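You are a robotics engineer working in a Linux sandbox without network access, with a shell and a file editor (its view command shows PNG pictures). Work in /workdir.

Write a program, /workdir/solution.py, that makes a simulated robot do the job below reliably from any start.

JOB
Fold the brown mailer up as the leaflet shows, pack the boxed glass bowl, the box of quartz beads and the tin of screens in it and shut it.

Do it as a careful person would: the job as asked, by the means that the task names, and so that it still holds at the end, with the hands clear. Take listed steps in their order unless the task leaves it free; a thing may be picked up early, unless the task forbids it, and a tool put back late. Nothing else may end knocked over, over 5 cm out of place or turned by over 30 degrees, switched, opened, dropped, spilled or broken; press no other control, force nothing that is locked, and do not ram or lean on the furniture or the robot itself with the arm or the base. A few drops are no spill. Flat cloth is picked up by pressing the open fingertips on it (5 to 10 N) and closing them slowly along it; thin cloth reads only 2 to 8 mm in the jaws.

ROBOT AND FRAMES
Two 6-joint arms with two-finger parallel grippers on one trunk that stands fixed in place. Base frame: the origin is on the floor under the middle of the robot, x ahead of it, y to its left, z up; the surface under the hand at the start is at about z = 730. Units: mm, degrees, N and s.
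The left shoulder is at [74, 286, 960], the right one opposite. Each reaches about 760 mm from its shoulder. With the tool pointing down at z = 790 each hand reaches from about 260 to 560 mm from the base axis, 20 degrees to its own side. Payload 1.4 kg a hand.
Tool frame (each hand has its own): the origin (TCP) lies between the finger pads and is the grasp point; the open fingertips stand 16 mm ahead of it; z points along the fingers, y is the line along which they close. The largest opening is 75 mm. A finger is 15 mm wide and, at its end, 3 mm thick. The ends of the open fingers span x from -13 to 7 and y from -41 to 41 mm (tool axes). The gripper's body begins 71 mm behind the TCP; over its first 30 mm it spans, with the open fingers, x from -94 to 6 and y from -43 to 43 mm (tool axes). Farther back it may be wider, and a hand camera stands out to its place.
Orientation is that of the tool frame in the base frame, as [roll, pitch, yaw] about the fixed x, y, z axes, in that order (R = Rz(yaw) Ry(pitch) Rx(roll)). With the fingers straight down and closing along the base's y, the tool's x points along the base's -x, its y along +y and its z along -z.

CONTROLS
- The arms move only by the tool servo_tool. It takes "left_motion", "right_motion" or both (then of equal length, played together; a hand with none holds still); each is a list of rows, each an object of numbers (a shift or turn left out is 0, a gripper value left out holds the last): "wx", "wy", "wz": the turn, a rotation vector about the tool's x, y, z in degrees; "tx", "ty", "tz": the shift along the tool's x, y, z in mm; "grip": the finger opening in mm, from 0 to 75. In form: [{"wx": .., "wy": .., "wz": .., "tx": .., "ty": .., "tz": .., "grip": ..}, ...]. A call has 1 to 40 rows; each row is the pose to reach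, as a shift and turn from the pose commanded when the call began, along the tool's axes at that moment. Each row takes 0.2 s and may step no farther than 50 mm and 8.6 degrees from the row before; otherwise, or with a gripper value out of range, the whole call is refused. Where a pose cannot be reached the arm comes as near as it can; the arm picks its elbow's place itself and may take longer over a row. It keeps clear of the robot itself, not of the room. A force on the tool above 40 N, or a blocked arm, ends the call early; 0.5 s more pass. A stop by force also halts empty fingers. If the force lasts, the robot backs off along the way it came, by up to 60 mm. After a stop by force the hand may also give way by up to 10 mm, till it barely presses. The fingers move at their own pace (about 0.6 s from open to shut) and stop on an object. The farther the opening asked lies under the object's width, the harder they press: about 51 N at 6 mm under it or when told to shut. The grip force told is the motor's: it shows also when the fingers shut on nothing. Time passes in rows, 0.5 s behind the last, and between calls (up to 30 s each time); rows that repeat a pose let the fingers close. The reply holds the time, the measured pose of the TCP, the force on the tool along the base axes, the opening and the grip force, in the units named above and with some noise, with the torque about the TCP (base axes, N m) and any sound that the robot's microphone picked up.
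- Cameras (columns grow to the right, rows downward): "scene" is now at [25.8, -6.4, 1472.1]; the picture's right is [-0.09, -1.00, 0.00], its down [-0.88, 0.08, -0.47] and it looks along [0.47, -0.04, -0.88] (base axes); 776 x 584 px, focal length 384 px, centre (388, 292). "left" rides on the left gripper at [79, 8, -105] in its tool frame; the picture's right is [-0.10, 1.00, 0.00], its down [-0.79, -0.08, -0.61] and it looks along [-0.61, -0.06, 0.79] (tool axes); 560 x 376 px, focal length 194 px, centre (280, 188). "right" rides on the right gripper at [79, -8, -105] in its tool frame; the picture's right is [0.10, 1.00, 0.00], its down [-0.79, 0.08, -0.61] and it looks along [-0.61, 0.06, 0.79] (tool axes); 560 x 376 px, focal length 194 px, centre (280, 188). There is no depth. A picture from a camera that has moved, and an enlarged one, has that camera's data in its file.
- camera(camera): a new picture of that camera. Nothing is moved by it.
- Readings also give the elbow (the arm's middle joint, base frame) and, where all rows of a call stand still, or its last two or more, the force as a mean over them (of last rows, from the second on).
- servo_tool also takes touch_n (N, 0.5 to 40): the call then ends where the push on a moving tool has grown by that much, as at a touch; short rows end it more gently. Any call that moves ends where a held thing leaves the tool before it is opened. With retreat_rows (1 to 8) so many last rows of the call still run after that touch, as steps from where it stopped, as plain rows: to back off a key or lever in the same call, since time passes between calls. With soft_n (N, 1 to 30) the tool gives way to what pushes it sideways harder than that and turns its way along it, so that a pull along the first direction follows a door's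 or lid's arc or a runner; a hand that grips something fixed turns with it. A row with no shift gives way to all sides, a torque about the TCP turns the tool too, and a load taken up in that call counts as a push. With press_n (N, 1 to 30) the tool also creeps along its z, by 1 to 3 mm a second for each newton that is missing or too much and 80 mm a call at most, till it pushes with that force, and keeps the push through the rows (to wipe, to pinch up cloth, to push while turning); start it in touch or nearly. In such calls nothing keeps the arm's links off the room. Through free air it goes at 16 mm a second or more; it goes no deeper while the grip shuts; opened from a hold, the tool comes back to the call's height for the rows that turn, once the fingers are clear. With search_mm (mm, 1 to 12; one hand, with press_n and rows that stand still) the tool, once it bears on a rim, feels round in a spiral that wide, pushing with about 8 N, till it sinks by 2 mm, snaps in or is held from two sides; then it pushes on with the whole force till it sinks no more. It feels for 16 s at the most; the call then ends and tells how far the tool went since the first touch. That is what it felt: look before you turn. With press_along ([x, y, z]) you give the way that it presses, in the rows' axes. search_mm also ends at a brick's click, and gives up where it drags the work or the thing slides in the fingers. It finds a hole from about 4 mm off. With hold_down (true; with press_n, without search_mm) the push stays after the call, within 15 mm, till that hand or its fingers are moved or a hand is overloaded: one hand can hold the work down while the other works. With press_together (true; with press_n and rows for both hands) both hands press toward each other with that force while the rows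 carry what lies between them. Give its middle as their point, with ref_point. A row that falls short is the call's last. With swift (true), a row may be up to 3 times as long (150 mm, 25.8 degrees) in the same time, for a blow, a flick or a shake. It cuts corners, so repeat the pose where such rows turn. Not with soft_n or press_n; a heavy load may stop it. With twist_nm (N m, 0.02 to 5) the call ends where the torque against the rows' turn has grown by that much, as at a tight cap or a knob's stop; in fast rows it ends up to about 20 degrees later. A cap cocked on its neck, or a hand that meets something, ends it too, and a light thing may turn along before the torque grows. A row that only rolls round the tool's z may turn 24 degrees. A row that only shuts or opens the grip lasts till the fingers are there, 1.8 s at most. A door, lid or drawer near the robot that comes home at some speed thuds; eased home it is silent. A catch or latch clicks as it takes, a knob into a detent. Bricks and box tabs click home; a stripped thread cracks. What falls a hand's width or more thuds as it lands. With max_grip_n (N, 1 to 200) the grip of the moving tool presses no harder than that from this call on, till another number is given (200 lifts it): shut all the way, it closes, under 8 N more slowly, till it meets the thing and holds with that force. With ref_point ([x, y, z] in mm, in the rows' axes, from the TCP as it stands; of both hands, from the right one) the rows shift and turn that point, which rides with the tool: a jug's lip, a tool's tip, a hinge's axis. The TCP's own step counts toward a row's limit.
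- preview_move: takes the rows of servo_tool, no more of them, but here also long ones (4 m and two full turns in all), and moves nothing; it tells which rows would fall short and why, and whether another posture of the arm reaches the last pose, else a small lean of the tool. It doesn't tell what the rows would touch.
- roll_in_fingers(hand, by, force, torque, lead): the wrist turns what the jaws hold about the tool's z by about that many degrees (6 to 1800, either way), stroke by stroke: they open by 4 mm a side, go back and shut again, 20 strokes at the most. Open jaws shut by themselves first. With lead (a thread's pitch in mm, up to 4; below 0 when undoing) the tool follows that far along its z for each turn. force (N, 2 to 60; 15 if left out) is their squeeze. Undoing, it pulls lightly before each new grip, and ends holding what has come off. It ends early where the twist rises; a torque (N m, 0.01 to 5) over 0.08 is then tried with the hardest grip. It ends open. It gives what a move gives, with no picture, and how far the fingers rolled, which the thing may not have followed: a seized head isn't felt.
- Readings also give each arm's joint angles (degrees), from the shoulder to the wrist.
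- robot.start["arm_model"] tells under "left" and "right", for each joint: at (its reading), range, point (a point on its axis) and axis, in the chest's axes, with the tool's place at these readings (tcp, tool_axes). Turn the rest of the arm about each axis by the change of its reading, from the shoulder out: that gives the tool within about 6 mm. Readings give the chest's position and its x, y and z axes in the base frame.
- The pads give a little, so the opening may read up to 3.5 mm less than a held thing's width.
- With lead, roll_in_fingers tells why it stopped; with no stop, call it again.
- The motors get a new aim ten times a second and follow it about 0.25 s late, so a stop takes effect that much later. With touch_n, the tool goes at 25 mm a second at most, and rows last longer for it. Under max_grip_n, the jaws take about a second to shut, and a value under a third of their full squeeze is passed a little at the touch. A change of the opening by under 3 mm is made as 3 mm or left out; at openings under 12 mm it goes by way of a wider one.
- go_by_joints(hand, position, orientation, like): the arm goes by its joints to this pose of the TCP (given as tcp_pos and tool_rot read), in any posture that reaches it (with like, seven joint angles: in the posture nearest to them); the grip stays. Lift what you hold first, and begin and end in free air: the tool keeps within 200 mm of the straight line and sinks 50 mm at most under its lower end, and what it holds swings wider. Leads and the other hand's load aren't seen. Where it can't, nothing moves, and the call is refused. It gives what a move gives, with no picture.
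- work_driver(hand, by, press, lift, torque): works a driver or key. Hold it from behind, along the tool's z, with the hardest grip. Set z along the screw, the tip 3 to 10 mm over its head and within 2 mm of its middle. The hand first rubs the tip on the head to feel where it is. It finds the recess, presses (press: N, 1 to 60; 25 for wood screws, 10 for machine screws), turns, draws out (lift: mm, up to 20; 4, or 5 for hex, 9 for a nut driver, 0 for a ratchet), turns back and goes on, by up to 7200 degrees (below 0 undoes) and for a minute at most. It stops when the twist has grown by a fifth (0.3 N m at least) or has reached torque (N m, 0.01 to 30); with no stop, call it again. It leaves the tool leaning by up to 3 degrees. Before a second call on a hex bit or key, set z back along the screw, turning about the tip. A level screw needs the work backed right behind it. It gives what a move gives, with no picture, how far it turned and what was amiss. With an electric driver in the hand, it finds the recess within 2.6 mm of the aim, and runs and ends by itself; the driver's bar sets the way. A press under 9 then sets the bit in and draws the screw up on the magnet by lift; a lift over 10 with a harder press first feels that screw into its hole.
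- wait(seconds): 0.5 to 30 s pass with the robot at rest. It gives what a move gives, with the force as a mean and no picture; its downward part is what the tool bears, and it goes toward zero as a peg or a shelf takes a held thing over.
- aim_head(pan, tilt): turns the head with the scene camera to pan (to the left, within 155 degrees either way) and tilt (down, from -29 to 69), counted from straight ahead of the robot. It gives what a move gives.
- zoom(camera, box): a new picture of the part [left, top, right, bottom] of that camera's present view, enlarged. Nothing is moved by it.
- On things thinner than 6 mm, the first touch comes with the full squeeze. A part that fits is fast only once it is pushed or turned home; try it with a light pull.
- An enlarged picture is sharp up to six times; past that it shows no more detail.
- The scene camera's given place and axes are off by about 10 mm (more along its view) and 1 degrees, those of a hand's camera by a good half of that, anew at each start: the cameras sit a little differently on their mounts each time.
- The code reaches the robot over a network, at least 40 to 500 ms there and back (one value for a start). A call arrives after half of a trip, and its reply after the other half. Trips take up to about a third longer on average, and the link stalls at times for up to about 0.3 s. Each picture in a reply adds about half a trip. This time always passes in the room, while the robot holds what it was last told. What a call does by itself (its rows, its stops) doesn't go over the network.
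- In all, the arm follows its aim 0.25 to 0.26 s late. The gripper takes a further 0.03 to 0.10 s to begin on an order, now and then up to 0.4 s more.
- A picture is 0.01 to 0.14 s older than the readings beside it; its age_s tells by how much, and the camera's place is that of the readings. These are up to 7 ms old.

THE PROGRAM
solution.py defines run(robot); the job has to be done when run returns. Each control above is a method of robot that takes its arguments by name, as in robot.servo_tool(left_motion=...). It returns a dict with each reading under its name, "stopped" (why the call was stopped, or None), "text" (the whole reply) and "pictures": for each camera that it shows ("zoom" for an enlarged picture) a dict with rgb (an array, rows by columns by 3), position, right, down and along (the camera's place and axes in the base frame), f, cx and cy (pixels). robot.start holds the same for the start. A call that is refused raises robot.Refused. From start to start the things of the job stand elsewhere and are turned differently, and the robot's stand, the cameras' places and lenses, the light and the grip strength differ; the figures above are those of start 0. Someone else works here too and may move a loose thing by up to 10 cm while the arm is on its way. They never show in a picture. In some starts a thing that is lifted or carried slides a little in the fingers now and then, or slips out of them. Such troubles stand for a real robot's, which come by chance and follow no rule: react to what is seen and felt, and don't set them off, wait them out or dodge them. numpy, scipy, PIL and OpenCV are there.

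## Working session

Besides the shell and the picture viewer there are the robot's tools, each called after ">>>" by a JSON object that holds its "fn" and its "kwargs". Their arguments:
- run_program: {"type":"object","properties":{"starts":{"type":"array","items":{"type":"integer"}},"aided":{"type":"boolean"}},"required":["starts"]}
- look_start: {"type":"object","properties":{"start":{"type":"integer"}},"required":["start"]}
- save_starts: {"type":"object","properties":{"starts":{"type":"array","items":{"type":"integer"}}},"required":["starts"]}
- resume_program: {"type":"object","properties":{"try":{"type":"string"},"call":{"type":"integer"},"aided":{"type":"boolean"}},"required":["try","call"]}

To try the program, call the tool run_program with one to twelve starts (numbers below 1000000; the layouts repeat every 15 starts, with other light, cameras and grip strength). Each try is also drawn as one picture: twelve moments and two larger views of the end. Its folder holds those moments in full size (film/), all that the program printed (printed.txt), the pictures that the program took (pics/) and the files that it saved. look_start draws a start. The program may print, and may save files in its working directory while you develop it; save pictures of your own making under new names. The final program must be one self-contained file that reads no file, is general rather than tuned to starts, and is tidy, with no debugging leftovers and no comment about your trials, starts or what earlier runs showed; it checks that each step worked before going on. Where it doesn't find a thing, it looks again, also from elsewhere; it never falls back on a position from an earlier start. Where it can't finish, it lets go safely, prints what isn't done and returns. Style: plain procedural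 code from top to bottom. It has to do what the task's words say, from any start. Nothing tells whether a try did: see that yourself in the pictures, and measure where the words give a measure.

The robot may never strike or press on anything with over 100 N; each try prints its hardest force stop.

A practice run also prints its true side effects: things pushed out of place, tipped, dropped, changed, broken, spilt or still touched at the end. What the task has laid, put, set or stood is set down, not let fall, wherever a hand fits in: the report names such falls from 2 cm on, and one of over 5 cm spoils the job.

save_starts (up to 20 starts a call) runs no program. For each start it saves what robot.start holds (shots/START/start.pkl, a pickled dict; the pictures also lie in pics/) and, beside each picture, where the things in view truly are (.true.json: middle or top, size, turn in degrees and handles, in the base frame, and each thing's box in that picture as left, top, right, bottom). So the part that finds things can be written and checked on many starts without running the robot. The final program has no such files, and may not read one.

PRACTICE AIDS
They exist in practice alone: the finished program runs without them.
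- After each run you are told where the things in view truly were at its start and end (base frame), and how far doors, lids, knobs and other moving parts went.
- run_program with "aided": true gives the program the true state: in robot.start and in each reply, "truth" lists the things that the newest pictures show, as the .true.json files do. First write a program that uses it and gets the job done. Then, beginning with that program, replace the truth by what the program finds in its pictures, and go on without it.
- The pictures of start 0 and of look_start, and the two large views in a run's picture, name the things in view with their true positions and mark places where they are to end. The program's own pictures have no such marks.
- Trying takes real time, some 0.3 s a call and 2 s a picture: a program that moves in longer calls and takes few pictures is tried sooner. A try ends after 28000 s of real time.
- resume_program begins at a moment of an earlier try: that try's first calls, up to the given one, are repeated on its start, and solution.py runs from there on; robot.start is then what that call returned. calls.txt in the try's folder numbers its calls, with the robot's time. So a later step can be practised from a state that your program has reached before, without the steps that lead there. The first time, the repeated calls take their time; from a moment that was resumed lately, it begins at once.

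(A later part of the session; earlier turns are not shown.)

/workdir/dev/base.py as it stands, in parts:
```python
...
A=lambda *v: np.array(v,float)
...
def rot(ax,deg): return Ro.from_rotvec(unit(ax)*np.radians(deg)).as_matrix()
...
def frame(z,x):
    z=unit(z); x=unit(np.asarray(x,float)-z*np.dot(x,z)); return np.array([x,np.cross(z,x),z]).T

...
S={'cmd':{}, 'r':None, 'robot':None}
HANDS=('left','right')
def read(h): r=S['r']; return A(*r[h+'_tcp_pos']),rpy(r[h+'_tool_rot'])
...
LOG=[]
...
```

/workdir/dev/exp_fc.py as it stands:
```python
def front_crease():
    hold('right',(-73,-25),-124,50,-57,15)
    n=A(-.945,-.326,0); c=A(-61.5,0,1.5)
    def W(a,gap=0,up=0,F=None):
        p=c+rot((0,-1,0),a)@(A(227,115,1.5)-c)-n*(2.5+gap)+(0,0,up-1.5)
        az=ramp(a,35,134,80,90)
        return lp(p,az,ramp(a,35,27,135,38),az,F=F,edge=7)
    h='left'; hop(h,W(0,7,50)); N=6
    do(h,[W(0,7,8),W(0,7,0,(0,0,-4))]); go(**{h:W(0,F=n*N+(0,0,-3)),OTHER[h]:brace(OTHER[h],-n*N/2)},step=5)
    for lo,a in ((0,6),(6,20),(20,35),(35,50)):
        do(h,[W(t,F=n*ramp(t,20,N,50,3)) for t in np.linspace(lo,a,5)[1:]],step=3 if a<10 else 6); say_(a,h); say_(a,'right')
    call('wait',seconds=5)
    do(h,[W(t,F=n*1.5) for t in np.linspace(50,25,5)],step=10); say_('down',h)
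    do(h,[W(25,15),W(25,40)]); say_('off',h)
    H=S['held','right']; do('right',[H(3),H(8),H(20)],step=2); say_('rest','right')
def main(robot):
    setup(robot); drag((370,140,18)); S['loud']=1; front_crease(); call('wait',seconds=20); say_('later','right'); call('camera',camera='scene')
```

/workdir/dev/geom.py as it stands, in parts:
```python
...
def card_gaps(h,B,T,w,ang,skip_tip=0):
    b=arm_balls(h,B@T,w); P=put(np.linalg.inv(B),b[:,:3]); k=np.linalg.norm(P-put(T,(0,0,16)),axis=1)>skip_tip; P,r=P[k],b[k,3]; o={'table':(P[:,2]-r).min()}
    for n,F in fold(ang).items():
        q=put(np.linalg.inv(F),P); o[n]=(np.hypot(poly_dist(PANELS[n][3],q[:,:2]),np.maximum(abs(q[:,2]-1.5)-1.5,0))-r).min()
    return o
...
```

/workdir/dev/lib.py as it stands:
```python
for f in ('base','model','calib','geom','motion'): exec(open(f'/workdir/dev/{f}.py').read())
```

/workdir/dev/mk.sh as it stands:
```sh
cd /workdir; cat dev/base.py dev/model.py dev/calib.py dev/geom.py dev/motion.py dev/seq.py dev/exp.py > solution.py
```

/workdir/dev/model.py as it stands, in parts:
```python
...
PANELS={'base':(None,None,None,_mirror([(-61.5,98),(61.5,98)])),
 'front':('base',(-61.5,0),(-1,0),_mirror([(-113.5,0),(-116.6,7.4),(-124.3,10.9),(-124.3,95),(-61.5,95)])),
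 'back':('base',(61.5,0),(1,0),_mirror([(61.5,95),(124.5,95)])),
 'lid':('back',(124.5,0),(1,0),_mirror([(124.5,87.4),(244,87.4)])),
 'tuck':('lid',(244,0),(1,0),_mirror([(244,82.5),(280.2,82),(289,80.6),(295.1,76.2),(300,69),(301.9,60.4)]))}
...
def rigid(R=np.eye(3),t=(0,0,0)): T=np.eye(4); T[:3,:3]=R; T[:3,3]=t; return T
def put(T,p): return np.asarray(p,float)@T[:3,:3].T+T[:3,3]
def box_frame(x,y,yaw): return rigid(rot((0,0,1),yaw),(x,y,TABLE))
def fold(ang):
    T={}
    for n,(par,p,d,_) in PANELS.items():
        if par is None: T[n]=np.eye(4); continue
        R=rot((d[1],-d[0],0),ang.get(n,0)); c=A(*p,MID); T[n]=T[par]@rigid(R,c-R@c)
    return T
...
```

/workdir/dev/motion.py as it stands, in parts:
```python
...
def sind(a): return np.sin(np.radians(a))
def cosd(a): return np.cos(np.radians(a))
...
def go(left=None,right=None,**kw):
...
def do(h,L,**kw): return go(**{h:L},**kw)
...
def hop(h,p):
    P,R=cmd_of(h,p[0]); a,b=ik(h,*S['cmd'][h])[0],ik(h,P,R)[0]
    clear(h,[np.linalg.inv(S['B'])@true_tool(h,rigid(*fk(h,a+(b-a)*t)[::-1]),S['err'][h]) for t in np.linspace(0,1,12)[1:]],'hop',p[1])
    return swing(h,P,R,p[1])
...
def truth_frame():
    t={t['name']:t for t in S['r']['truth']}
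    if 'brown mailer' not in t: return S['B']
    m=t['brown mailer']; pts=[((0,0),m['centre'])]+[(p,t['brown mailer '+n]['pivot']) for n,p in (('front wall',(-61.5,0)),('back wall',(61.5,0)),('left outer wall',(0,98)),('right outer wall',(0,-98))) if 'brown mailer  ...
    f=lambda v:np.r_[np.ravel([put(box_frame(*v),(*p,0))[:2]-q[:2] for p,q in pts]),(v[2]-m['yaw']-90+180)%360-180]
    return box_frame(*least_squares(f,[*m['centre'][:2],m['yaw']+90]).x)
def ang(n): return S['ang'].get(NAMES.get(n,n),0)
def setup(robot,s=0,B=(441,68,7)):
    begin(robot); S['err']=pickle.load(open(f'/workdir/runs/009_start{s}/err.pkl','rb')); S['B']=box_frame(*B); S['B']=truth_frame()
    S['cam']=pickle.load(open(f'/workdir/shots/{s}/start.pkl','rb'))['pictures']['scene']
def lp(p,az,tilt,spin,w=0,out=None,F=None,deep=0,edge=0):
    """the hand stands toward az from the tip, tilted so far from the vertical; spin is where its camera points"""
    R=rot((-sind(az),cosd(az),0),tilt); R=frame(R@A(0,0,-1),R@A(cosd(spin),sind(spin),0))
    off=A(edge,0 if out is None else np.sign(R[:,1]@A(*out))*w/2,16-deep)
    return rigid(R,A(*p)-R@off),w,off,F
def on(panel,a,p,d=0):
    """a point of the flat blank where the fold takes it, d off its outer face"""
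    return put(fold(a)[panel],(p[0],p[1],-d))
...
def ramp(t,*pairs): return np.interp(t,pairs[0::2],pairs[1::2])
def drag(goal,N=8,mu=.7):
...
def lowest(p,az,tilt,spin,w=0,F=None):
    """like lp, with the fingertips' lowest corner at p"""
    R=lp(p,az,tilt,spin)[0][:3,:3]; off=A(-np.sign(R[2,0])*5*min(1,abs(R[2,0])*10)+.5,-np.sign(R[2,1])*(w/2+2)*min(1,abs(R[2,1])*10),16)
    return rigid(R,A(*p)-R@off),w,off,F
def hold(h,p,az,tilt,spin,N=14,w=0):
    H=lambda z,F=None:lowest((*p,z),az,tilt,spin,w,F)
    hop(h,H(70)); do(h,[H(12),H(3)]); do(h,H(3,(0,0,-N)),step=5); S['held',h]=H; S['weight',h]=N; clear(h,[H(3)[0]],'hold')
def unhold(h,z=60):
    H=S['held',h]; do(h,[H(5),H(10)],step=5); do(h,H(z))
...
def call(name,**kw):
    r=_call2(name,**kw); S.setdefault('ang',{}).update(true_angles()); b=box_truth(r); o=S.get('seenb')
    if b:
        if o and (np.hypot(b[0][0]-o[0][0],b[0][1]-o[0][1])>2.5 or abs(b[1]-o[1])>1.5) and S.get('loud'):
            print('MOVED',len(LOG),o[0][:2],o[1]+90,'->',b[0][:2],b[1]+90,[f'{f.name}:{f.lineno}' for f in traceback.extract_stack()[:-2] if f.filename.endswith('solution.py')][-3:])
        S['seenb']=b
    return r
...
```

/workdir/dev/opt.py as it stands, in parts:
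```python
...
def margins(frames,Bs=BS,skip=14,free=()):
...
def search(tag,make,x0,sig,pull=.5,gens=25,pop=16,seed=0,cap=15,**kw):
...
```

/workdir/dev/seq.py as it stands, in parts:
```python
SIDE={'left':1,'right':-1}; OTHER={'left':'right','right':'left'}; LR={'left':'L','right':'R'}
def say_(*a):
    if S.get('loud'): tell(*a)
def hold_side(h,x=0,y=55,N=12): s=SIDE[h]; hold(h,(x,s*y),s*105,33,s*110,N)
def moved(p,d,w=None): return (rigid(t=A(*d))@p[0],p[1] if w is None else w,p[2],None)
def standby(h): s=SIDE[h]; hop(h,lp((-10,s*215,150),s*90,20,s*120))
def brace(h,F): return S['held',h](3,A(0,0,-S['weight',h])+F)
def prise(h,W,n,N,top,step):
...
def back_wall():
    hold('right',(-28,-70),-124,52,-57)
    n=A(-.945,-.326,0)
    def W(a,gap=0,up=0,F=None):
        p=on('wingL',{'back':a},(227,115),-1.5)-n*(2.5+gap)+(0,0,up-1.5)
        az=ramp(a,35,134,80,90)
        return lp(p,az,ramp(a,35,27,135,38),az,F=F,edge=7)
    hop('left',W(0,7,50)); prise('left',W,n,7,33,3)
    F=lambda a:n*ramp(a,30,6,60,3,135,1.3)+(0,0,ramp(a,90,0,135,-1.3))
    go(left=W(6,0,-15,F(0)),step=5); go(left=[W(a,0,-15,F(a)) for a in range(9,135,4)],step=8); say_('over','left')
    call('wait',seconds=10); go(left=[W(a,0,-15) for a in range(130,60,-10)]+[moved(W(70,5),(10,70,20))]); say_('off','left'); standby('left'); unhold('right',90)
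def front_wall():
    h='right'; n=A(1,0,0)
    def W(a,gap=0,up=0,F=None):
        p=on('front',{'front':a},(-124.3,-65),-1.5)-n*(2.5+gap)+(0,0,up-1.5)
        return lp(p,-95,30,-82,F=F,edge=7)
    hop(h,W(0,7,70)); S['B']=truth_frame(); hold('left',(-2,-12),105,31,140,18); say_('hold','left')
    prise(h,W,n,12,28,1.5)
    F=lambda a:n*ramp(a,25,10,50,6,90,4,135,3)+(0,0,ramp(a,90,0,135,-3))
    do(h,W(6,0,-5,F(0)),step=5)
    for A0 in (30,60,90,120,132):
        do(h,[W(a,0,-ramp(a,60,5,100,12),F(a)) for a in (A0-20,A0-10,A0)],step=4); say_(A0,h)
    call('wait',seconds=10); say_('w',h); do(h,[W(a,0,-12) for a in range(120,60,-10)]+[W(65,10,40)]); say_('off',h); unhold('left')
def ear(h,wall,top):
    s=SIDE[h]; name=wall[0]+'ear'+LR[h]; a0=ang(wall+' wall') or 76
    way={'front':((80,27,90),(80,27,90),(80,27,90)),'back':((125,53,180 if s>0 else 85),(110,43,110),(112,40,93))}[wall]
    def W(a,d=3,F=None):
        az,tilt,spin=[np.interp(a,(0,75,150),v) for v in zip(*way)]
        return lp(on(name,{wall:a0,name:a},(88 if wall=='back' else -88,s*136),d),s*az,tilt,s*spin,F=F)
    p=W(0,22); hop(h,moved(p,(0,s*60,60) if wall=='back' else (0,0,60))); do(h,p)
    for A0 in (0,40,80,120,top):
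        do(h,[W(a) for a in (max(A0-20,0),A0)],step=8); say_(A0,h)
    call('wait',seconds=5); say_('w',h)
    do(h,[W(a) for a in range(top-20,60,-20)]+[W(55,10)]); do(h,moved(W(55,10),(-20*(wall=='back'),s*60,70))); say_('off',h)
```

>>> {"fn": "run_program", "kwargs": {"starts": [0], "aided": true}}

```text
start 0: the program ran to its end; ended at 89 s after 23 calls; force stops 0; side effects: none; picture: runs/050_start0/film.png
truly, at the start (base frame, mm): brown mailer middle [441.0, 68.0, 731.0], turned -83.0 degrees; boxed glass bowl middle [322.0, -175.0, 742.0], turned 13.0 degrees; brown mailer inside top [445.0, 68.0, 733.0], turned -83.0 degrees; box of quartz beads middle [299.0, -296.0, 739.0], turned -43.0 degrees; tin of screens middle [421.0, -313.0, 739.0], turned -63.0 degrees; brown mailer front wall middle [349.0, 57.0, 731.0], turned to 0.0 degrees (shut 90.0, open 0.0); brown mailer right front ear middle [364.0, -65.0, 731.0], turned to -0.0 degrees (shut 90.0, open 0.0); brown mailer left front ear middle [336.0, 178.0, 731.0], turned to -0.0 degrees (shut 90.0, open 0.0); brown mailer right inner wall middle [464.0, -130.0, 731.0], turned to 0.0 degrees (shut 90.0, open 0.0); brown mailer right wall top middle [460.0, -96.0, 731.0], turned to 0.0 degrees (shut 90.0, open 0.0); brown mailer right outer wall middle [456.0, -62.0, 731.0], turned to 0.0 degrees (shut 90.0, open 0.0); brown mailer left outer wall middle [426.0, 197.0, 731.0], turned to 0.0 degrees (shut 90.0, open 0.0); brown mailer left wall top middle [422.0, 231.0, 731.0], turned to 0.0 degrees (shut 90.0, open 0.0); mailer leaflet middle [649.0, -285.0, 863.0], turned -90.0 degrees; brown mailer back wall middle [534.0, 78.0, 731.0], turned to -0.0 degrees (shut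 90.0, open 0.0); brown mailer left inner wall middle [418.0, 265.0, 731.0], turned to 0.0 degrees (shut 90.0, open 0.0)
truly, at the end (base frame, mm): brown mailer middle [374.0, 135.0, 732.0], turned -74.0 degrees; boxed glass bowl middle [322.0, -175.0, 742.0], turned 13.0 degrees; brown mailer inside top [378.0, 136.0, 733.0], turned -74.0 degrees; box of quartz beads middle [299.0, -296.0, 739.0], turned -43.0 degrees; tin of screens middle [421.0, -313.0, 739.0], turned -63.0 degrees; brown mailer front wall middle [285.0, 109.0, 732.0], turned to 0.1 degrees (shut 90.0, open 0.0); brown mailer right front ear middle [321.0, -9.0, 732.0], turned to 0.0 degrees (shut 90.0, open 0.0); brown mailer right outer wall middle [411.0, 10.0, 732.0], turned to 0.2 degrees (shut 90.0, open 0.0); brown mailer left lid wing middle [521.0, 293.0, 732.0], turned to 0.0 degrees (shut 90.0, open 0.0); brown mailer left front ear middle [252.0, 226.0, 732.0], turned to 0.1 degrees (shut 90.0, open 0.0); brown mailer right wall top middle [420.0, -24.0, 732.0], turned to 0.2 degrees (shut 90.0, open 0.0); brown mailer back wall middle [464.0, 161.0, 732.0], turned to -0.1 degrees (shut 90.0, open 0.0); brown mailer left outer wall middle [338.0, 259.0, 732.0], turned to 0.2 degrees (shut 90.0, open 0.0); brown mailer tuck flap middle [636.0, 211.0, 732.0], turned to 0.0 degrees (shut 90.0, open 0.0); brown mailer right inner wall middle [430.0, -57.0, 732.0], turned to -0.0 degrees (shut 90.0, open 0.0); brown mailer right back ear middle [497.0, 43.0, 732.0], turned to 0.0 degrees (shut 90.0, open 0.0)
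truly, parts that move: brown mailer front wall turns from 90 (shut) to 0 (open) degrees: 0 at the start, 0 to 6 on the way, 0.1 at the end; brown mailer right front ear turns from 90 (shut) to 0 (open) degrees: -0 at the start, -0 to -0 on the way, 0 at the end; brown mailer left front ear turns from 90 (shut) to 0 (open) degrees: -0 at the start, -0 to 0.1 on the way, 0.1 at the end; brown mailer right inner wall turns from 90 (shut) to 0 (open) degrees: 0 at the start, 0 to 0 on the way, -0 at the end; brown mailer right wall top turns from 90 (shut) to 0 (open) degrees: 0 at the start, 0 to 0.2 on the way, 0.2 at the end; brown mailer right outer wall turns from 90 (shut) to 0 (open) degrees: 0 at the start, 0 to 0.8 on the way, 0.2 at the end; brown mailer left outer wall turns from 90 (shut) to 0 (open) degrees: 0 at the start, 0 to 0.7 on the way, 0.2 at the end; brown mailer left wall top turns from 90 (shut) to 0 (open) degrees: 0 at the start, 0 to 0.5 on the way, 0.5 at the end
(370, 140, 18) [373.8 134.3  16.2]
0 l [224. 116.  -2.] F [ 8.  5. 10.] box[374, 134, 732],16,0 
5 l [222. 115.  18.] F [ 9.  3. -3.] back=4 wingL=3 lid=4  
10 l [218. 115.  43.] F [ 9.  3. -2.] front=2 back=7 wingL=6 lid=7 box[374, 134, 733],16,2 
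15 l [211. 115.  67.] F [10.  2. -1.] front=4 back=11 wingL=8 lid=10 box[374, 134, 735],16,3 
20 l [202. 115.  91.] F [ 7.  3. -1.] front=6 back=13 lid=12 box[373, 134, 738],16,6 
35 l [141. 108. 154.] F [ 2. -0. -2.] front=0 back=-0 wingL=0 box[374, 134, 732],16,0 
50 l [ 98. 111. 210.] F [ 5. -0.  1.]  
50 r [-72. -24.   1.] F [-4. -3. 17.]  
down l [194. 114. 121.] F [-6.  2.  1.] lid=-0 box[374, 135, 732],16,0 
off l [240. 131. 122.] F [-9.  1. -0.]  
rest r [-72. -20.  17.] F [ 0. -1. -4.]  
later r [-71. -20.  19.] F [ 1.  1. -1.]
```

```bash
cd /workdir
cat >> dev/motion.py <<'E'
def grasp(T,p,az,w,deep=0,flip=1,F=None,d=1.5):
    """jaws astride a panel with frame T, the tips at its point p, the hand standing toward az in the panel's plane"""
    z=-A(cosd(az),sind(az),0); R=T[:3,:3]@frame(z,flip*A(-sind(az),cosd(az),0)); off=A(0,0,16-deep)
    return rigid(R,put(T,(*p,d))-R@off),w,off,F
E
cat > /tmp/t.py <<'E'
exec(open('/workdir/dev/opt.py').read())
def about(a): c=A(-61.5,0,1.5); R=rot((0,-1,0),a); return rigid(R,c-R@c)
for az in (30,45,60):
  for hz,ht,hs in ((-105,30,-110),(-115,45,-100),(-124,45,-80)):
    fr=[]
    for a in (0,20,38):
        T=about(a)@fold({'back':72})['wingL']; g=grasp(T,(190,116),az,10); H=lowest((-72,-20,3),hz,ht,hs)
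        # margins() works in the base panel's frame
        I=np.linalg.inv(about(a))
        o=margins([({'back':72},{'left':g,'right':H})],free=[h+':'+n for h in 'lr' for n in PANELS])
        c=card_gaps('right',box_frame(370,140,18)@about(a),I@H[0],0,{'back':72,'front':a},22); c.pop('table')
        print(az,hz,a,*[f'{k}={v:.0f}' for k,(v,w) in o.items() if v<15],*[f'{k}={v:.0f}' for k,v in c.items() if v<20])
E
python3 /tmp/t.py
```

```text
30 -105 0 l:q4=-17 front=20
30 -105 20 front=20
30 -105 38 base=19 front=20 lid=-20 tuck=-6 wingR=18
30 -115 0 l:q4=-17 front=16
30 -115 20 front=16
30 -115 38 front=16
30 -124 0 l:q4=-17 r:body=-11 front=15
30 -124 20 r:body=-11 front=15
30 -124 38 r:body=-11 front=15
45 -105 0 l:q4=-19 front=20
45 -105 20 l:q6=12 front=20
45 -105 38 l:q6=7 base=19 front=20 lid=-20 tuck=-6 wingR=18
45 -115 0 l:q4=-19 front=16
45 -115 20 l:q6=12 front=16
45 -115 38 l:q6=7 front=16
45 -124 0 l:q4=-19 r:body=-11 front=15
45 -124 20 l:q6=12 r:body=-11 front=15
45 -124 38 l:q6=7 r:body=-11 front=15
60 -105 0 l:q4=-25 front=20
60 -105 20 l:q6=-3 front=20
60 -105 38 l:q6=-14 base=19 front=20 lid=-20 tuck=-6 wingR=18
60 -115 0 l:q4=-25 front=16
60 -115 20 l:q6=-3 front=16
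60 -115 38 l:q6=-14 front=16
60 -124 0 l:q4=-25 r:body=-11 front=15
60 -124 20 l:q6=-3 r:body=-11 front=15
60 -124 38 l:q6=-14 r:body=-11 front=15
```

```bash
cd /workdir; cat > /tmp/t.py <<'E'
exec(open('/workdir/dev/opt.py').read())
def about(a): c=A(-61.5,0,1.5); R=rot((0,-1,0),a); return rigid(R,c-R@c)
for az in (25,35,45):
  for hz,ht,hs in ((-115,42,-100),):
    for a,b in ((0,88),(0,95),(18,82),(38,72)):
        T=about(a)@fold({'back':b})['wingL']; g=grasp(T,(195,118),az,10); H=lowest((-72,-20,3),hz,ht,hs)
        I=np.linalg.inv(about(a))
        o=margins([({'back':72},{'left':g,'right':H})],free=[h+':'+n for h in 'lr' for n in PANELS])
        c=card_gaps('right',box_frame(370,140,18)@about(a),I@H[0],0,{'back':b,'front':a},22); c.pop('table')
        e=card_gaps('left',box_frame(370,140,18)@about(a),I@g[0],10,{'back':b,'front':a},50); e.pop('table')
        print(az,hz,a,b,*[f'{k}={v:.0f}' for k,(v,w) in o.items() if v<15],*[f'{k}={v:.0f}' for k,v in c.items() if v<20],'|',*[f'{k}={v:.0f}' for k,v in e.items() if v<20])
E
python3 /tmp/t.py
```

```text
25 -115 0 88 front=17 | lid=12 tuck=3 wingL=11
25 -115 0 95 front=17 | lid=12 tuck=3 wingL=11
25 -115 18 82 front=17 | lid=12 tuck=3 wingL=11
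25 -115 38 72 front=17 | lid=12 tuck=3 wingL=11
35 -115 0 88 front=17 | tuck=10 wingL=14
35 -115 0 95 front=17 | tuck=10 wingL=14
35 -115 18 82 front=17 | tuck=10 wingL=14
35 -115 38 72 front=17 | tuck=10 wingL=14
45 -115 0 88 l:q6=13 front=17 | wingL=12
45 -115 0 95 l:q6=11 front=17 | wingL=12
45 -115 18 82 l:q6=10 front=17 | wingL=12
45 -115 38 72 l:q6=7 front=17 | wingL=12
```

```bash
cd /workdir; python3 - <<'E'
s=open('dev/seq.py').read()
i=s.index('def front_wall'); j=s.index('def ear(')
s=s[:i]+'''def front_crease():
    hold('right',(-72,-10),-115,42,-100,12); b0=ang('back')
    def G(a,b,w,back=0,F=None):
        c=A(-61.5,0,1.5); R=rot((0,-1,0),a); M=rigid(R,c-R@c)
        T=M@fold({'back':b})['wingL']; g=grasp(M@fold({'back':ramp(a,0,86,38,72)})['wingL'],(195,118),35,w)
        p=put(T,(195,116,1.5))-g[0][:3,2]*back
        return rigid(g[0][:3,:3],p-g[0][:3,:3]@g[2]),w,g[2],F
    hop('left',G(0,b0,45,70)); go(left=G(0,b0,45)); go(left=[G(0,b0+2,20),G(0,b0+4,0),G(0,b0+4,0),G(0,b0+4,0)]); say_('grip','left'); print(S['r']['left_width'])
    for lo,a in ((0,12),(12,25),(25,38)):
        go(left=[G(t,76,0,F=rot((0,-1,0),t)@A(-2,0,2.5)) for t in np.linspace(lo,a,5)[1:]],step=6); say_(a,'left'); say_(a,'right')
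    call('wait',seconds=5)
    go(left=[G(t,76,0) for t in (30,22,16)],step=8); unhold('right',50); go(left=[G(t,76,0) for t in (8,0)]+[G(0,b0,20),G(0,b0,45),G(0,b0,45),G(0,b0,45,70)],step=8); say_('off','left')
def front_wall():
    h='right'; n=A(1,0,0); a0=ang('front')
    def W(a,gap=0,up=0,F=None):
        p=on('front',{'front':a},(-124.3,-65),0)-n*(2.5+gap)+(0,0,up)
        return lp(p,-95,30,-82,F=F,edge=7)
    hop(h,W(a0,9,70)); S['B']=truth_frame(); hold('left',(-2,-12),105,31,140,12); say_('hold','left')
    F=lambda a:n*ramp(a,15,9,50,6,90,4,135,3)+(0,0,ramp(a,90,0,135,-3))
    do(h,[W(a0,9,10),W(a0,9,-8)]); do(h,W(a0,0,-8,F(0)),step=5); say_(a0,h)
    for lo,A0 in ((a0,30),(30,60),(60,90),(90,120),(120,132)):
        do(h,[W(a,0,-ramp(a,60,8,100,12),F(a)) for a in np.linspace(lo,A0,4)[1:]],step=4); say_(A0,h)
    call('wait',seconds=10); say_('w',h); do(h,[W(a,0,-12) for a in range(120,60,-10)]+[W(65,10,40)]); say_('off',h); unhold('left')
'''+s[j:]
s=s.replace("standby('left'); unhold('right',90)","unhold('right',90)").replace("(-28,-70),-124,52,-57)","(-28,-70),-124,52,-57,12)")
open('dev/seq.py','w').write(s)
E
cat > dev/exp.py <<'E'
def main(robot):
    setup(robot); drag((370,140,18)); S['loud']=1; back_wall(); front_crease(); front_wall(); call('camera',camera='scene')
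E
sh dev/mk.sh
```

```text
(no output)
```

>>> {"fn": "run_program", "kwargs": {"starts": [0], "aided": true}}

```text
start 0: the program ran to its end; ended at 184 s after 58 calls; force stops 0; side effects: none; picture: runs/051_start0/film.png
truly, at the start (base frame, mm): brown mailer middle [441.0, 68.0, 731.0], turned -83.0 degrees; boxed glass bowl middle [322.0, -175.0, 742.0], turned 13.0 degrees; brown mailer inside top [445.0, 68.0, 733.0], turned -83.0 degrees; box of quartz beads middle [299.0, -296.0, 739.0], turned -43.0 degrees; tin of screens middle [421.0, -313.0, 739.0], turned -63.0 degrees; brown mailer front wall middle [349.0, 57.0, 731.0], turned to 0.0 degrees (shut 90.0, open 0.0); brown mailer right front ear middle [364.0, -65.0, 731.0], turned to -0.0 degrees (shut 90.0, open 0.0); brown mailer left front ear middle [336.0, 178.0, 731.0], turned to -0.0 degrees (shut 90.0, open 0.0); brown mailer right inner wall middle [464.0, -130.0, 731.0], turned to 0.0 degrees (shut 90.0, open 0.0); brown mailer right wall top middle [460.0, -96.0, 731.0], turned to 0.0 degrees (shut 90.0, open 0.0); brown mailer right outer wall middle [456.0, -62.0, 731.0], turned to 0.0 degrees (shut 90.0, open 0.0); brown mailer left outer wall middle [426.0, 197.0, 731.0], turned to 0.0 degrees (shut 90.0, open 0.0); brown mailer left wall top middle [422.0, 231.0, 731.0], turned to 0.0 degrees (shut 90.0, open 0.0); mailer leaflet middle [649.0, -285.0, 863.0], turned -90.0 degrees; brown mailer back wall middle [534.0, 78.0, 731.0], turned to -0.0 degrees (shut 90.0, open 0.0); brown mailer left inner wall middle [418.0, 265.0, 731.0], turned to 0.0 degrees (shut 90.0, open 0.0)
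truly, at the end (base frame, mm): brown mailer middle [345.0, 111.0, 731.0], turned -86.0 degrees; boxed glass bowl middle [322.0, -175.0, 742.0], turned 13.0 degrees; brown mailer inside top [349.0, 111.0, 733.0], turned -86.0 degrees; box of quartz beads middle [299.0, -296.0, 739.0], turned -43.0 degrees; tin of screens middle [421.0, -313.0, 739.0], turned -63.0 degrees; brown mailer back wall middle [423.0, 117.0, 758.0], turned to 57.5 degrees (shut 90.0, open 0.0); brown mailer lid middle [468.0, 120.0, 837.0], turned to 4.2 degrees (shut 90.0, open 0.0); brown mailer left back ear middle [413.0, 239.0, 757.0], turned to 0.0 degrees (shut 90.0, open 0.0); brown mailer left lid wing middle [460.0, 230.0, 838.0], turned to 0.6 degrees (shut 90.0, open 0.0); brown mailer front wall middle [254.0, 103.0, 739.0], turned to 14.2 degrees (shut 90.0, open 0.0); brown mailer right front ear middle [264.0, -18.0, 739.0], turned to 0.4 degrees (shut 90.0, open 0.0); brown mailer left outer wall middle [335.0, 240.0, 732.0], turned to 0.1 degrees (shut 90.0, open 0.0); brown mailer right outer wall middle [355.0, -19.0, 732.0], turned to 0.1 degrees (shut 90.0, open 0.0); brown mailer right back ear middle [432.0, -6.0, 757.0], turned to 0.0 degrees (shut 90.0, open 0.0); brown mailer right lid wing middle [477.0, 10.0, 838.0], turned to -0.0 degrees (shut 90.0, open 0.0); brown mailer left wall top middle [332.0, 275.0, 732.0], turned to 0.4 degrees (shut 90.0, open 0.0)
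truly, parts that move: brown mailer front wall turns from 90 (shut) to 0 (open) degrees: 0 at the start, 0 to 33.9 on the way, 14.2 at the end; brown mailer right front ear turns from 90 (shut) to 0 (open) degrees: -0 at the start, -0 to 0.5 on the way, 0.4 at the end; brown mailer left front ear turns from 90 (shut) to 0 (open) degrees: -0 at the start, -0 to 0.6 on the way, 0.6 at the end; brown mailer right inner wall turns from 90 (shut) to 0 (open) degrees: 0 at the start, 0 to 0 on the way, -0 at the end; brown mailer right wall top turns from 90 (shut) to 0 (open) degrees: 0 at the start, 0 to 0.2 on the way, 0.2 at the end; brown mailer right outer wall turns from 90 (shut) to 0 (open) degrees: 0 at the start, 0 to 2 on the way, 0.1 at the end; brown mailer left outer wall turns from 90 (shut) to 0 (open) degrees: 0 at the start, 0 to 1.4 on the way, 0.1 at the end; brown mailer left wall top turns from 90 (shut) to 0 (open) degrees: 0 at the start, 0 to 0.5 on the way, 0.4 at the end
(370, 140, 18) [372.  135.9  16.7]
11.0 l [221. 117.  27.] F [10.  3. -2.] back=6 wingL=4 lid=5 box[372, 137, 731],17,0 
33 l [172. 108.  83.] F [ 4. -1. -1.] back=0 wingL=-0 lid=-1  
prise 33 False l [172. 108.  83.] F [ 4. -1. -1.]  
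11.0 l [221. 117.  26.] F [ 3.  3. -1.] back=6 wingL=4 lid=5  
33 l [196. 118.  86.] F [ 5.  5. -2.] back=21 wingL=11 lid=14 box[371, 137, 731],18,0 
prise 33 True l [196. 118.  86.] F [ 5.  5. -2.]  
rest l [237. 119.   1.] F [-6.  2.  2.] back=5 wingL=-0 lid=-1  
over l [-52. 117. 105.] F [4. 0. 1.] back=130 wingL=4 lid=8 box[367, 137, 731],20,0 
off l [136. 189. 176.] F [-5. -1. -2.] back=74 wingL=2 lid=1  
grip l [ 82. 116. 133.] F [-6.  0.  1.] back=71 wingL=-3 lid=13 box[368, 137, 731],20,0 
2.0
12 l [ 53. 117. 159.] F [ 5. -1. -1.] front=10 back=77 lid=5 box[367, 139, 742],21,10 
12 r [-73. -12.  -0.] F [-0.  0. 12.]  
25 l [ 20. 119. 181.] F [ 6. -2. -1.] front=21 wingL=-5 lid=2 box[365, 140, 755],22,22 
25 r [-71. -11.   0.] F [ 0. -0. 11.]  
MOVED 37 [365, 140] 22 -> [359, 140] 22 ['main:478', 'front_crease:452', 'go:315']
38 l [-20. 118. 197.] F [ 5. -2.  1.] front=34 lid=-0 box[359, 140, 767],22,34 
38 r [-71. -11.   1.] F [-0.  0. 12.]  
MOVED 39 [359, 140] 22 -> [370, 140] 20 ['main:478', 'front_crease:454', 'go:315']
MOVED 42 [370, 140] 20 -> [383, 146] 16 ['main:478', 'front_crease:454', 'go:315']
off l [102. 155. 185.] F [-1. -1. -2.] front=14 back=74 wingL=1 lid=6 box[383, 146, 731],16,0 
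NEAR hop left 43 ['front_wall', 'hold', 'hop'] tuck=-9@5/11 lid=3@7/11
MOVED 44 [383, 146] 16 -> [345, 110] 5 ['hold:391', 'hop:343', 'swing:329']
hold l [-5. -9.  1.] F [-1.  2. 17.] back=58 lid=4 box[345, 111, 731],5,0 
14.5 r [-84. -59.  22.] F [3. 0. 0.] box[345, 110, 731],5,0 
30 r [-82. -62.  33.] F [ 1.  0. -3.]  
60 r [-70. -63.  55.] F [-4. -1.  0.] box[345, 110, 731],4,0 
90 r [-46. -64.  59.] F [-5. -2.  1.]  
120 r [-19. -67.  47.] F [-5. -3.  0.]  
132 r [ -9. -68.  38.] F [-6. -2.  2.]  
w r [ -9. -68.  38.] F [-3. -1.  1.]  
off r [-101.  -64.   97.] F [ 1. -0. -2.]
```

```bash
cd /workdir
python3 - <<'E'
s=open('dev/seq.py').read()
s=s.replace("G(0,b0,20),G(0,b0,45),G(0,b0,45),G(0,b0,45,70)],step=8); say_('off','left')","G(0,b0,20),G(0,b0,36),G(0,b0,36),moved(G(0,b0,36),(0,50,10))],step=8); standby('left'); standby('right'); say_('off','left')")
s=s.replace("def standby(h): s=SIDE[h]; hop(h,lp((-10,s*215,150),s*90,20,s*120))","def standby(h): s=SIDE[h]; hop(h,lp((-10,s*215,150),s*90,20,s*120))\ndef look(): S['B']=truth_frame()")
s=s.replace("def front_crease():\n    hold(","def front_crease():\n    look(); hold(").replace("h='right'; n=A(1,0,0); a0=ang('front')","look(); h='right'; n=A(1,0,0); a0=ang('front')")
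s=s.replace("say_('off',h); unhold('left')","say_('off',h); unhold('left'); standby('left'); standby('right')")
s=s.replace("a0=ang(wall+' wall') or 76","a0=ang(wall)")
s=s.replace("(-20*(wall=='back'),s*60,70))); say_('off',h)","(-20*(wall=='back'),s*60,70))); standby(h); say_('off',h)")
open('dev/seq.py','w').write(s)
E
cat > dev/exp.py <<'E'
def main(robot):
    setup(robot); drag((370,140,18)); back_wall(); front_crease(); S['loud']=1; front_wall()
    for h in HANDS[::-1]:
        look(); hold_side(OTHER[h]); ear(h,'front',130); ear(h,'back',130); unhold(OTHER[h]); standby(OTHER[h])
    call('camera',camera='scene')
E
sh dev/mk.sh
```

```text
(no output)
```

>>> {"fn": "run_program", "kwargs": {"starts": [0], "aided": true}}

```text
start 0: the program ran to its end; ended at 318 s after 118 calls; force stops 0; side effects: none; picture: runs/052_start0/film.png
truly, at the start (base frame, mm): brown mailer middle [441.0, 68.0, 731.0], turned -83.0 degrees; boxed glass bowl middle [322.0, -175.0, 742.0], turned 13.0 degrees; brown mailer inside top [445.0, 68.0, 733.0], turned -83.0 degrees; box of quartz beads middle [299.0, -296.0, 739.0], turned -43.0 degrees; tin of screens middle [421.0, -313.0, 739.0], turned -63.0 degrees; brown mailer front wall middle [349.0, 57.0, 731.0], turned to 0.0 degrees (shut 90.0, open 0.0); brown mailer right front ear middle [364.0, -65.0, 731.0], turned to -0.0 degrees (shut 90.0, open 0.0); brown mailer left front ear middle [336.0, 178.0, 731.0], turned to -0.0 degrees (shut 90.0, open 0.0); brown mailer right inner wall middle [464.0, -130.0, 731.0], turned to 0.0 degrees (shut 90.0, open 0.0); brown mailer right wall top middle [460.0, -96.0, 731.0], turned to 0.0 degrees (shut 90.0, open 0.0); brown mailer right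 outer wall middle [456.0, -62.0, 731.0], turned to 0.0 degrees (shut 90.0, open 0.0); brown mailer left outer wall middle [426.0, 197.0, 731.0], turned to 0.0 degrees (shut 90.0, open 0.0); brown mailer left wall top middle [422.0, 231.0, 731.0], turned to 0.0 degrees (shut 90.0, open 0.0); mailer leaflet middle [649.0, -285.0, 863.0], turned -90.0 degrees; brown mailer back wall middle [534.0, 78.0, 731.0], turned to -0.0 degrees (shut 90.0, open 0.0); brown mailer left inner wall middle [418.0, 265.0, 731.0], turned to 0.0 degrees (shut 90.0, open 0.0)
truly, at the end (base frame, mm): brown mailer middle [401.0, 154.0, 731.0], turned -69.0 degrees; boxed glass bowl middle [322.0, -175.0, 742.0], turned 13.0 degrees; brown mailer inside top [404.0, 155.0, 733.0], turned -69.0 degrees; box of quartz beads middle [299.0, -296.0, 739.0], turned -43.0 degrees; tin of screens middle [421.0, -313.0, 739.0], turned -63.0 degrees; brown mailer right lid wing middle [540.0, 89.0, 847.0], turned to 0.1 degrees (shut 90.0, open 0.0); brown mailer right inner wall middle [471.0, -32.0, 732.0], turned to 0.0 degrees (shut 90.0, open 0.0); brown mailer left front ear middle [294.0, 244.0, 761.0], turned to 1.0 degrees (shut 90.0, open 0.0); brown mailer left inner wall middle [330.0, 340.0, 732.0], turned to -0.0 degrees (shut 90.0, open 0.0); brown mailer right wall top middle [459.0, 0.0, 732.0], turned to 0.7 degrees (shut 90.0, open 0.0); brown mailer left wall top middle [342.0, 308.0, 732.0], turned to 0.9 degrees (shut 90.0, open 0.0); brown mailer right front ear middle [381.0, 15.0, 761.0], turned to 1.0 degrees (shut 90.0, open 0.0); brown mailer right back ear middle [513.0, 66.0, 759.0], turned to -1.3 degrees (shut 90.0, open 0.0); brown mailer right outer wall middle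 [447.0, 32.0, 732.0], turned to 0.2 degrees (shut 90.0, open 0.0); brown mailer left lid wing middle [461.0, 295.0, 847.0], turned to 0.9 degrees (shut 90.0, open 0.0); brown mailer left outer wall middle [354.0, 275.0, 732.0], turned to 0.0 degrees (shut 90.0, open 0.0)
truly, parts that move: brown mailer front wall turns from 90 (shut) to 0 (open) degrees: 0 at the start, 0 to 131.2 on the way, 77.5 at the end; brown mailer right front ear turns from 90 (shut) to 0 (open) degrees: -0 at the start, -0 to 9.3 on the way, 1 at the end; brown mailer left front ear turns from 90 (shut) to 0 (open) degrees: -0 at the start, -0 to 10.5 on the way, 1 at the end; brown mailer right inner wall turns from 90 (shut) to 0 (open) degrees: 0 at the start, 0 to 0 on the way, 0 at the end; brown mailer right wall top turns from 90 (shut) to 0 (open) degrees: 0 at the start, 0 to 0.9 on the way, 0.7 at the end; brown mailer right outer wall turns from 90 (shut) to 0 (open) degrees: 0 at the start, -1 to 2.1 on the way, 0.2 at the end; brown mailer left outer wall turns from 90 (shut) to 0 (open) degrees: 0 at the start, -1.8 to 1.3 on the way, 0 at the end; brown mailer left wall top turns from 90 (shut) to 0 (open) degrees: 0 at the start, 0 to 1.4 on the way, 0.9 at the end
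(370, 140, 18) [374.  134.9  16.6]
2.0
hold l [ -3. -11.   1.] F [-0.  1. 10.] front=16 back=74 lid=2 box[380, 142, 731],18,0 
MOVED 50 [380, 142] 18 -> [384, 145] 20 ['front_wall:463', 'do:320', 'go:315']
16.0 r [-113.  -68.   14.] F [-7.  0.  3.] back=72 box[384, 145, 731],20,0 
30 r [-108.  -68.   25.] F [-5. -2. -2.] front=26 box[385, 145, 731],20,0 
60 r [-88. -68.  49.] F [-8. -1. -1.] front=56 box[385, 145, 731],21,0 
90 r [-68. -67.  56.] F [-10.  -3.   8.] front=76  
120 r [-30. -65.  47.] F [-7. -2.  3.] front=117 box[386, 145, 731],21,0 
132 r [-19. -65.  40.] F [-7. -1.  4.] front=131  
w r [-19. -65.  40.] F [-3.  1.  3.]  
off r [-103.  -63.   95.] F [ 1. -1. -3.] front=78  
0 r [ -75. -136.   26.] F [-5. -1.  2.] front=83 fearR=5 box[385, 145, 731],21,0 
40 r [ -52. -132.   31.] F [-7. -2.  3.] front=101 fearR=9 box[386, 146, 731],21,0 
MOVED 69 [386, 146] 21 -> [388, 148] 23 ['ear:475', 'do:320', 'go:315']
80 r [ -42. -115.   36.] F [-3. -2.  1.] front=108 fearR=8 back=70 box[388, 148, 732],23,0 
120 r [-43. -87.  35.] F [-5. -2.  4.] fearR=2 box[389, 149, 731],24,0 
130 r [-43. -79.  33.] F [5. 1. 0.] box[390, 149, 731],24,0 
w r [-43. -78.  33.] F [-1. -1. -0.]  
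MOVED 73 [390, 149] 24 -> [392, 150] 26 ['ear:477', 'do:320', 'go:315']
off r [  -9. -213.  152.] F [-9. -1. -1.] front=78 box[393, 150, 731],26,0 
0 r [  73. -136.   22.] F [ 5. -0. -2.] back=69  
40 r [  50. -130.   32.] F [ 3.  0. -4.]  
80 r [  34. -106.   41.] F [-6. -0.  1.]  
120 r [ 34. -78.  39.] F [-5. -2. -0.]  
130 r [ 39. -72.  40.] F [-7. -2.  2.]  
w r [ 40. -72.  40.] F [-4. -1.  1.]  
off r [  -9. -215.  150.] F [ 7. -0.  2.]  
0 l [-75. 136.  27.] F [-4.  1.  2.] front=84 fearL=6 box[392, 150, 731],26,0 
40 l [-54. 133.  32.] F [-5.  1. -0.] front=100 fearL=10 box[393, 150, 732],26,0 
80 l [-48. 119.  34.] F [-3.  4. -0.] front=109 outerL=-2  
120 l [-49.  92.  34.] F [-7.  4.  2.] fearL=6 box[394, 150, 732],25,0 
130 l [-49.  81.  32.] F [-5.  4.  2.] front=111 box[395, 150, 732],25,0 
w l [-48.  81.  33.] F [-4.  3.  2.]  
MOVED 101 [395, 150] 25 -> [401, 154] 21 ['ear:477', 'do:320', 'go:315']
off l [ -9. 215. 150.] F [-5.  0. -2.] front=78 fearL=1 outerL=0 box[401, 154, 731],21,0 
0 l [ 73. 136.  23.] F [ 3.  1. -3.] back=68  
40 l [ 50. 128.  35.] F [ 1.  0. -3.]  
80 l [ 34. 106.  40.] F [ 2. -1. -2.]  
120 l [36. 79. 40.] F [-2.  2.  4.]  
130 l [38. 71. 39.] F [ 3. -1.  1.]  
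w l [38. 71. 39.] F [-1.  2.  1.]  
off l [-12. 214. 152.] F [-0. -1. -4.]
```

```bash
cd /workdir
cat > /tmp/t.py <<'E'
exec(open('/workdir/dev/opt.py').read())
for h,s,n in (('right',-1,'R'),('left',1,'L')):
  o='left' if s<0 else 'right'
  for wall in ('front','back'):
    name=wall[0]+'ear'+n; x=-76 if wall=='front' else 77
    def make(*v):
        fr=[]
        for k,(a,wa,d) in enumerate(((0,74,14),(10,88,2),(65,92,2),(125,88,2))):
            an={'front':78,'back':72,wall:wa,name:a}; az,tilt,spin=v[3*max(k-1,0):][:3]
            fr.append((an,{h:lp(on(name,an,(x,s*142),d),s*az,tilt,s*spin),o:lowest((-10,0,3),-s*105,33,-s*110)}))
        return fr
    x0=(130,27,110)*3 if wall=='front' else (100,50,100,110,43,110,112,40,93)
    search(f'{h} {wall}',make,x0,(15,6,20)*3,gens=14,free=[o[0]+':'+k for k in PANELS])
E
time python3 /tmp/t.py
```

```text
right front [125, 33, 128, 124, 30, 103, 107, 38, 145] r:fearR=-7@2,0 gap=11@3,3
right back [102, 57, 151, 85, 49, 66, 104, 51, 74] r:bearR=-6@2,0 r:reach=3@0,2 gap=6@3,1 r:q6=7@2,2 r:wingR=9@2,0 r:table=10@0,0
left front [96, 23, 82, 116, 28, 96, 104, 44, 139] l:fearL=-7@2,0 l:body=5@0,1 l:reach=5@0,1 r:reach=9@0,3 gap=11@2,3
left back [87, 57, 140, 100, 53, 103, 111, 55, 87] l:bearL=-1@2,0 l:wingL=-0@2,0 l:innerL=8@3,0 l:q4=8@0,3 l:table=9@2,0 r:reach=9@0,3 l:reach=9@3,1 gap=10@3,1
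real	0m30.004s
user	0m29.869s
sys	0m0.136s
```

```bash
cd /workdir; python3 - <<'E'
s=open('dev/seq.py').read()
i=s.index('def ear(')
s=s[:i]+'''def ear(h,wall,top):
    look(); s=SIDE[h]; name=wall[0]+'ear'+LR[h]; a0=ang(wall)
    way={'front':((115,28,110),(112,30,110),(100,38,110)),'back':((95,55,140),(95,52,100),(105,50,85))}[wall]
    def W(a,d=3,N=0):
        az,tilt,spin=[np.interp(a,(0,65,130),v) for v in zip(*way)]; an={wall:a0+ramp(a,0,0,20,20,60,15),name:a}
        return lp(on(name,an,(77 if wall=='back' else -76,s*ramp(a,0,142,130,136)),d),s*az,tilt,s*spin,F=fold(an)[name][:3,2]*N)
    p=W(0,18); hop(h,moved(p,(0,s*60,50) if wall=='back' else (0,0,70))); do(h,p)
    for lo,A0 in ((0,20),(20,40),(40,80),(80,top)):
        do(h,[W(a,3,2) for a in np.linspace(lo,A0,4)],step=6); say_(A0,h)
    call('wait',seconds=5)
    do(h,[W(a) for a in range(top-20,60,-20)]+[W(55,10)]); do(h,moved(W(55,10),(0,s*70,50))); standby(h); say_('off',h)
'''
s=s.replace("def hold_side(h,x=0,y=55,N=12)","def hold_side(h,x=-10,y=0,N=13)")
open('dev/seq.py','w').write(s)
E
cat > dev/exp.py <<'E'
def main(robot):
    setup(robot); drag((370,140,18)); back_wall(); front_crease(); front_wall(); print('CALL',len(LOG),S['ang']); S['loud']=1
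    for h in HANDS[::-1]:
        look(); hold_side(OTHER[h]); ear(h,'front',130); ear(h,'back',130); unhold(OTHER[h]); standby(OTHER[h])
    call('camera',camera='scene')
E
sh dev/mk.sh
```

```text
(no output)
```

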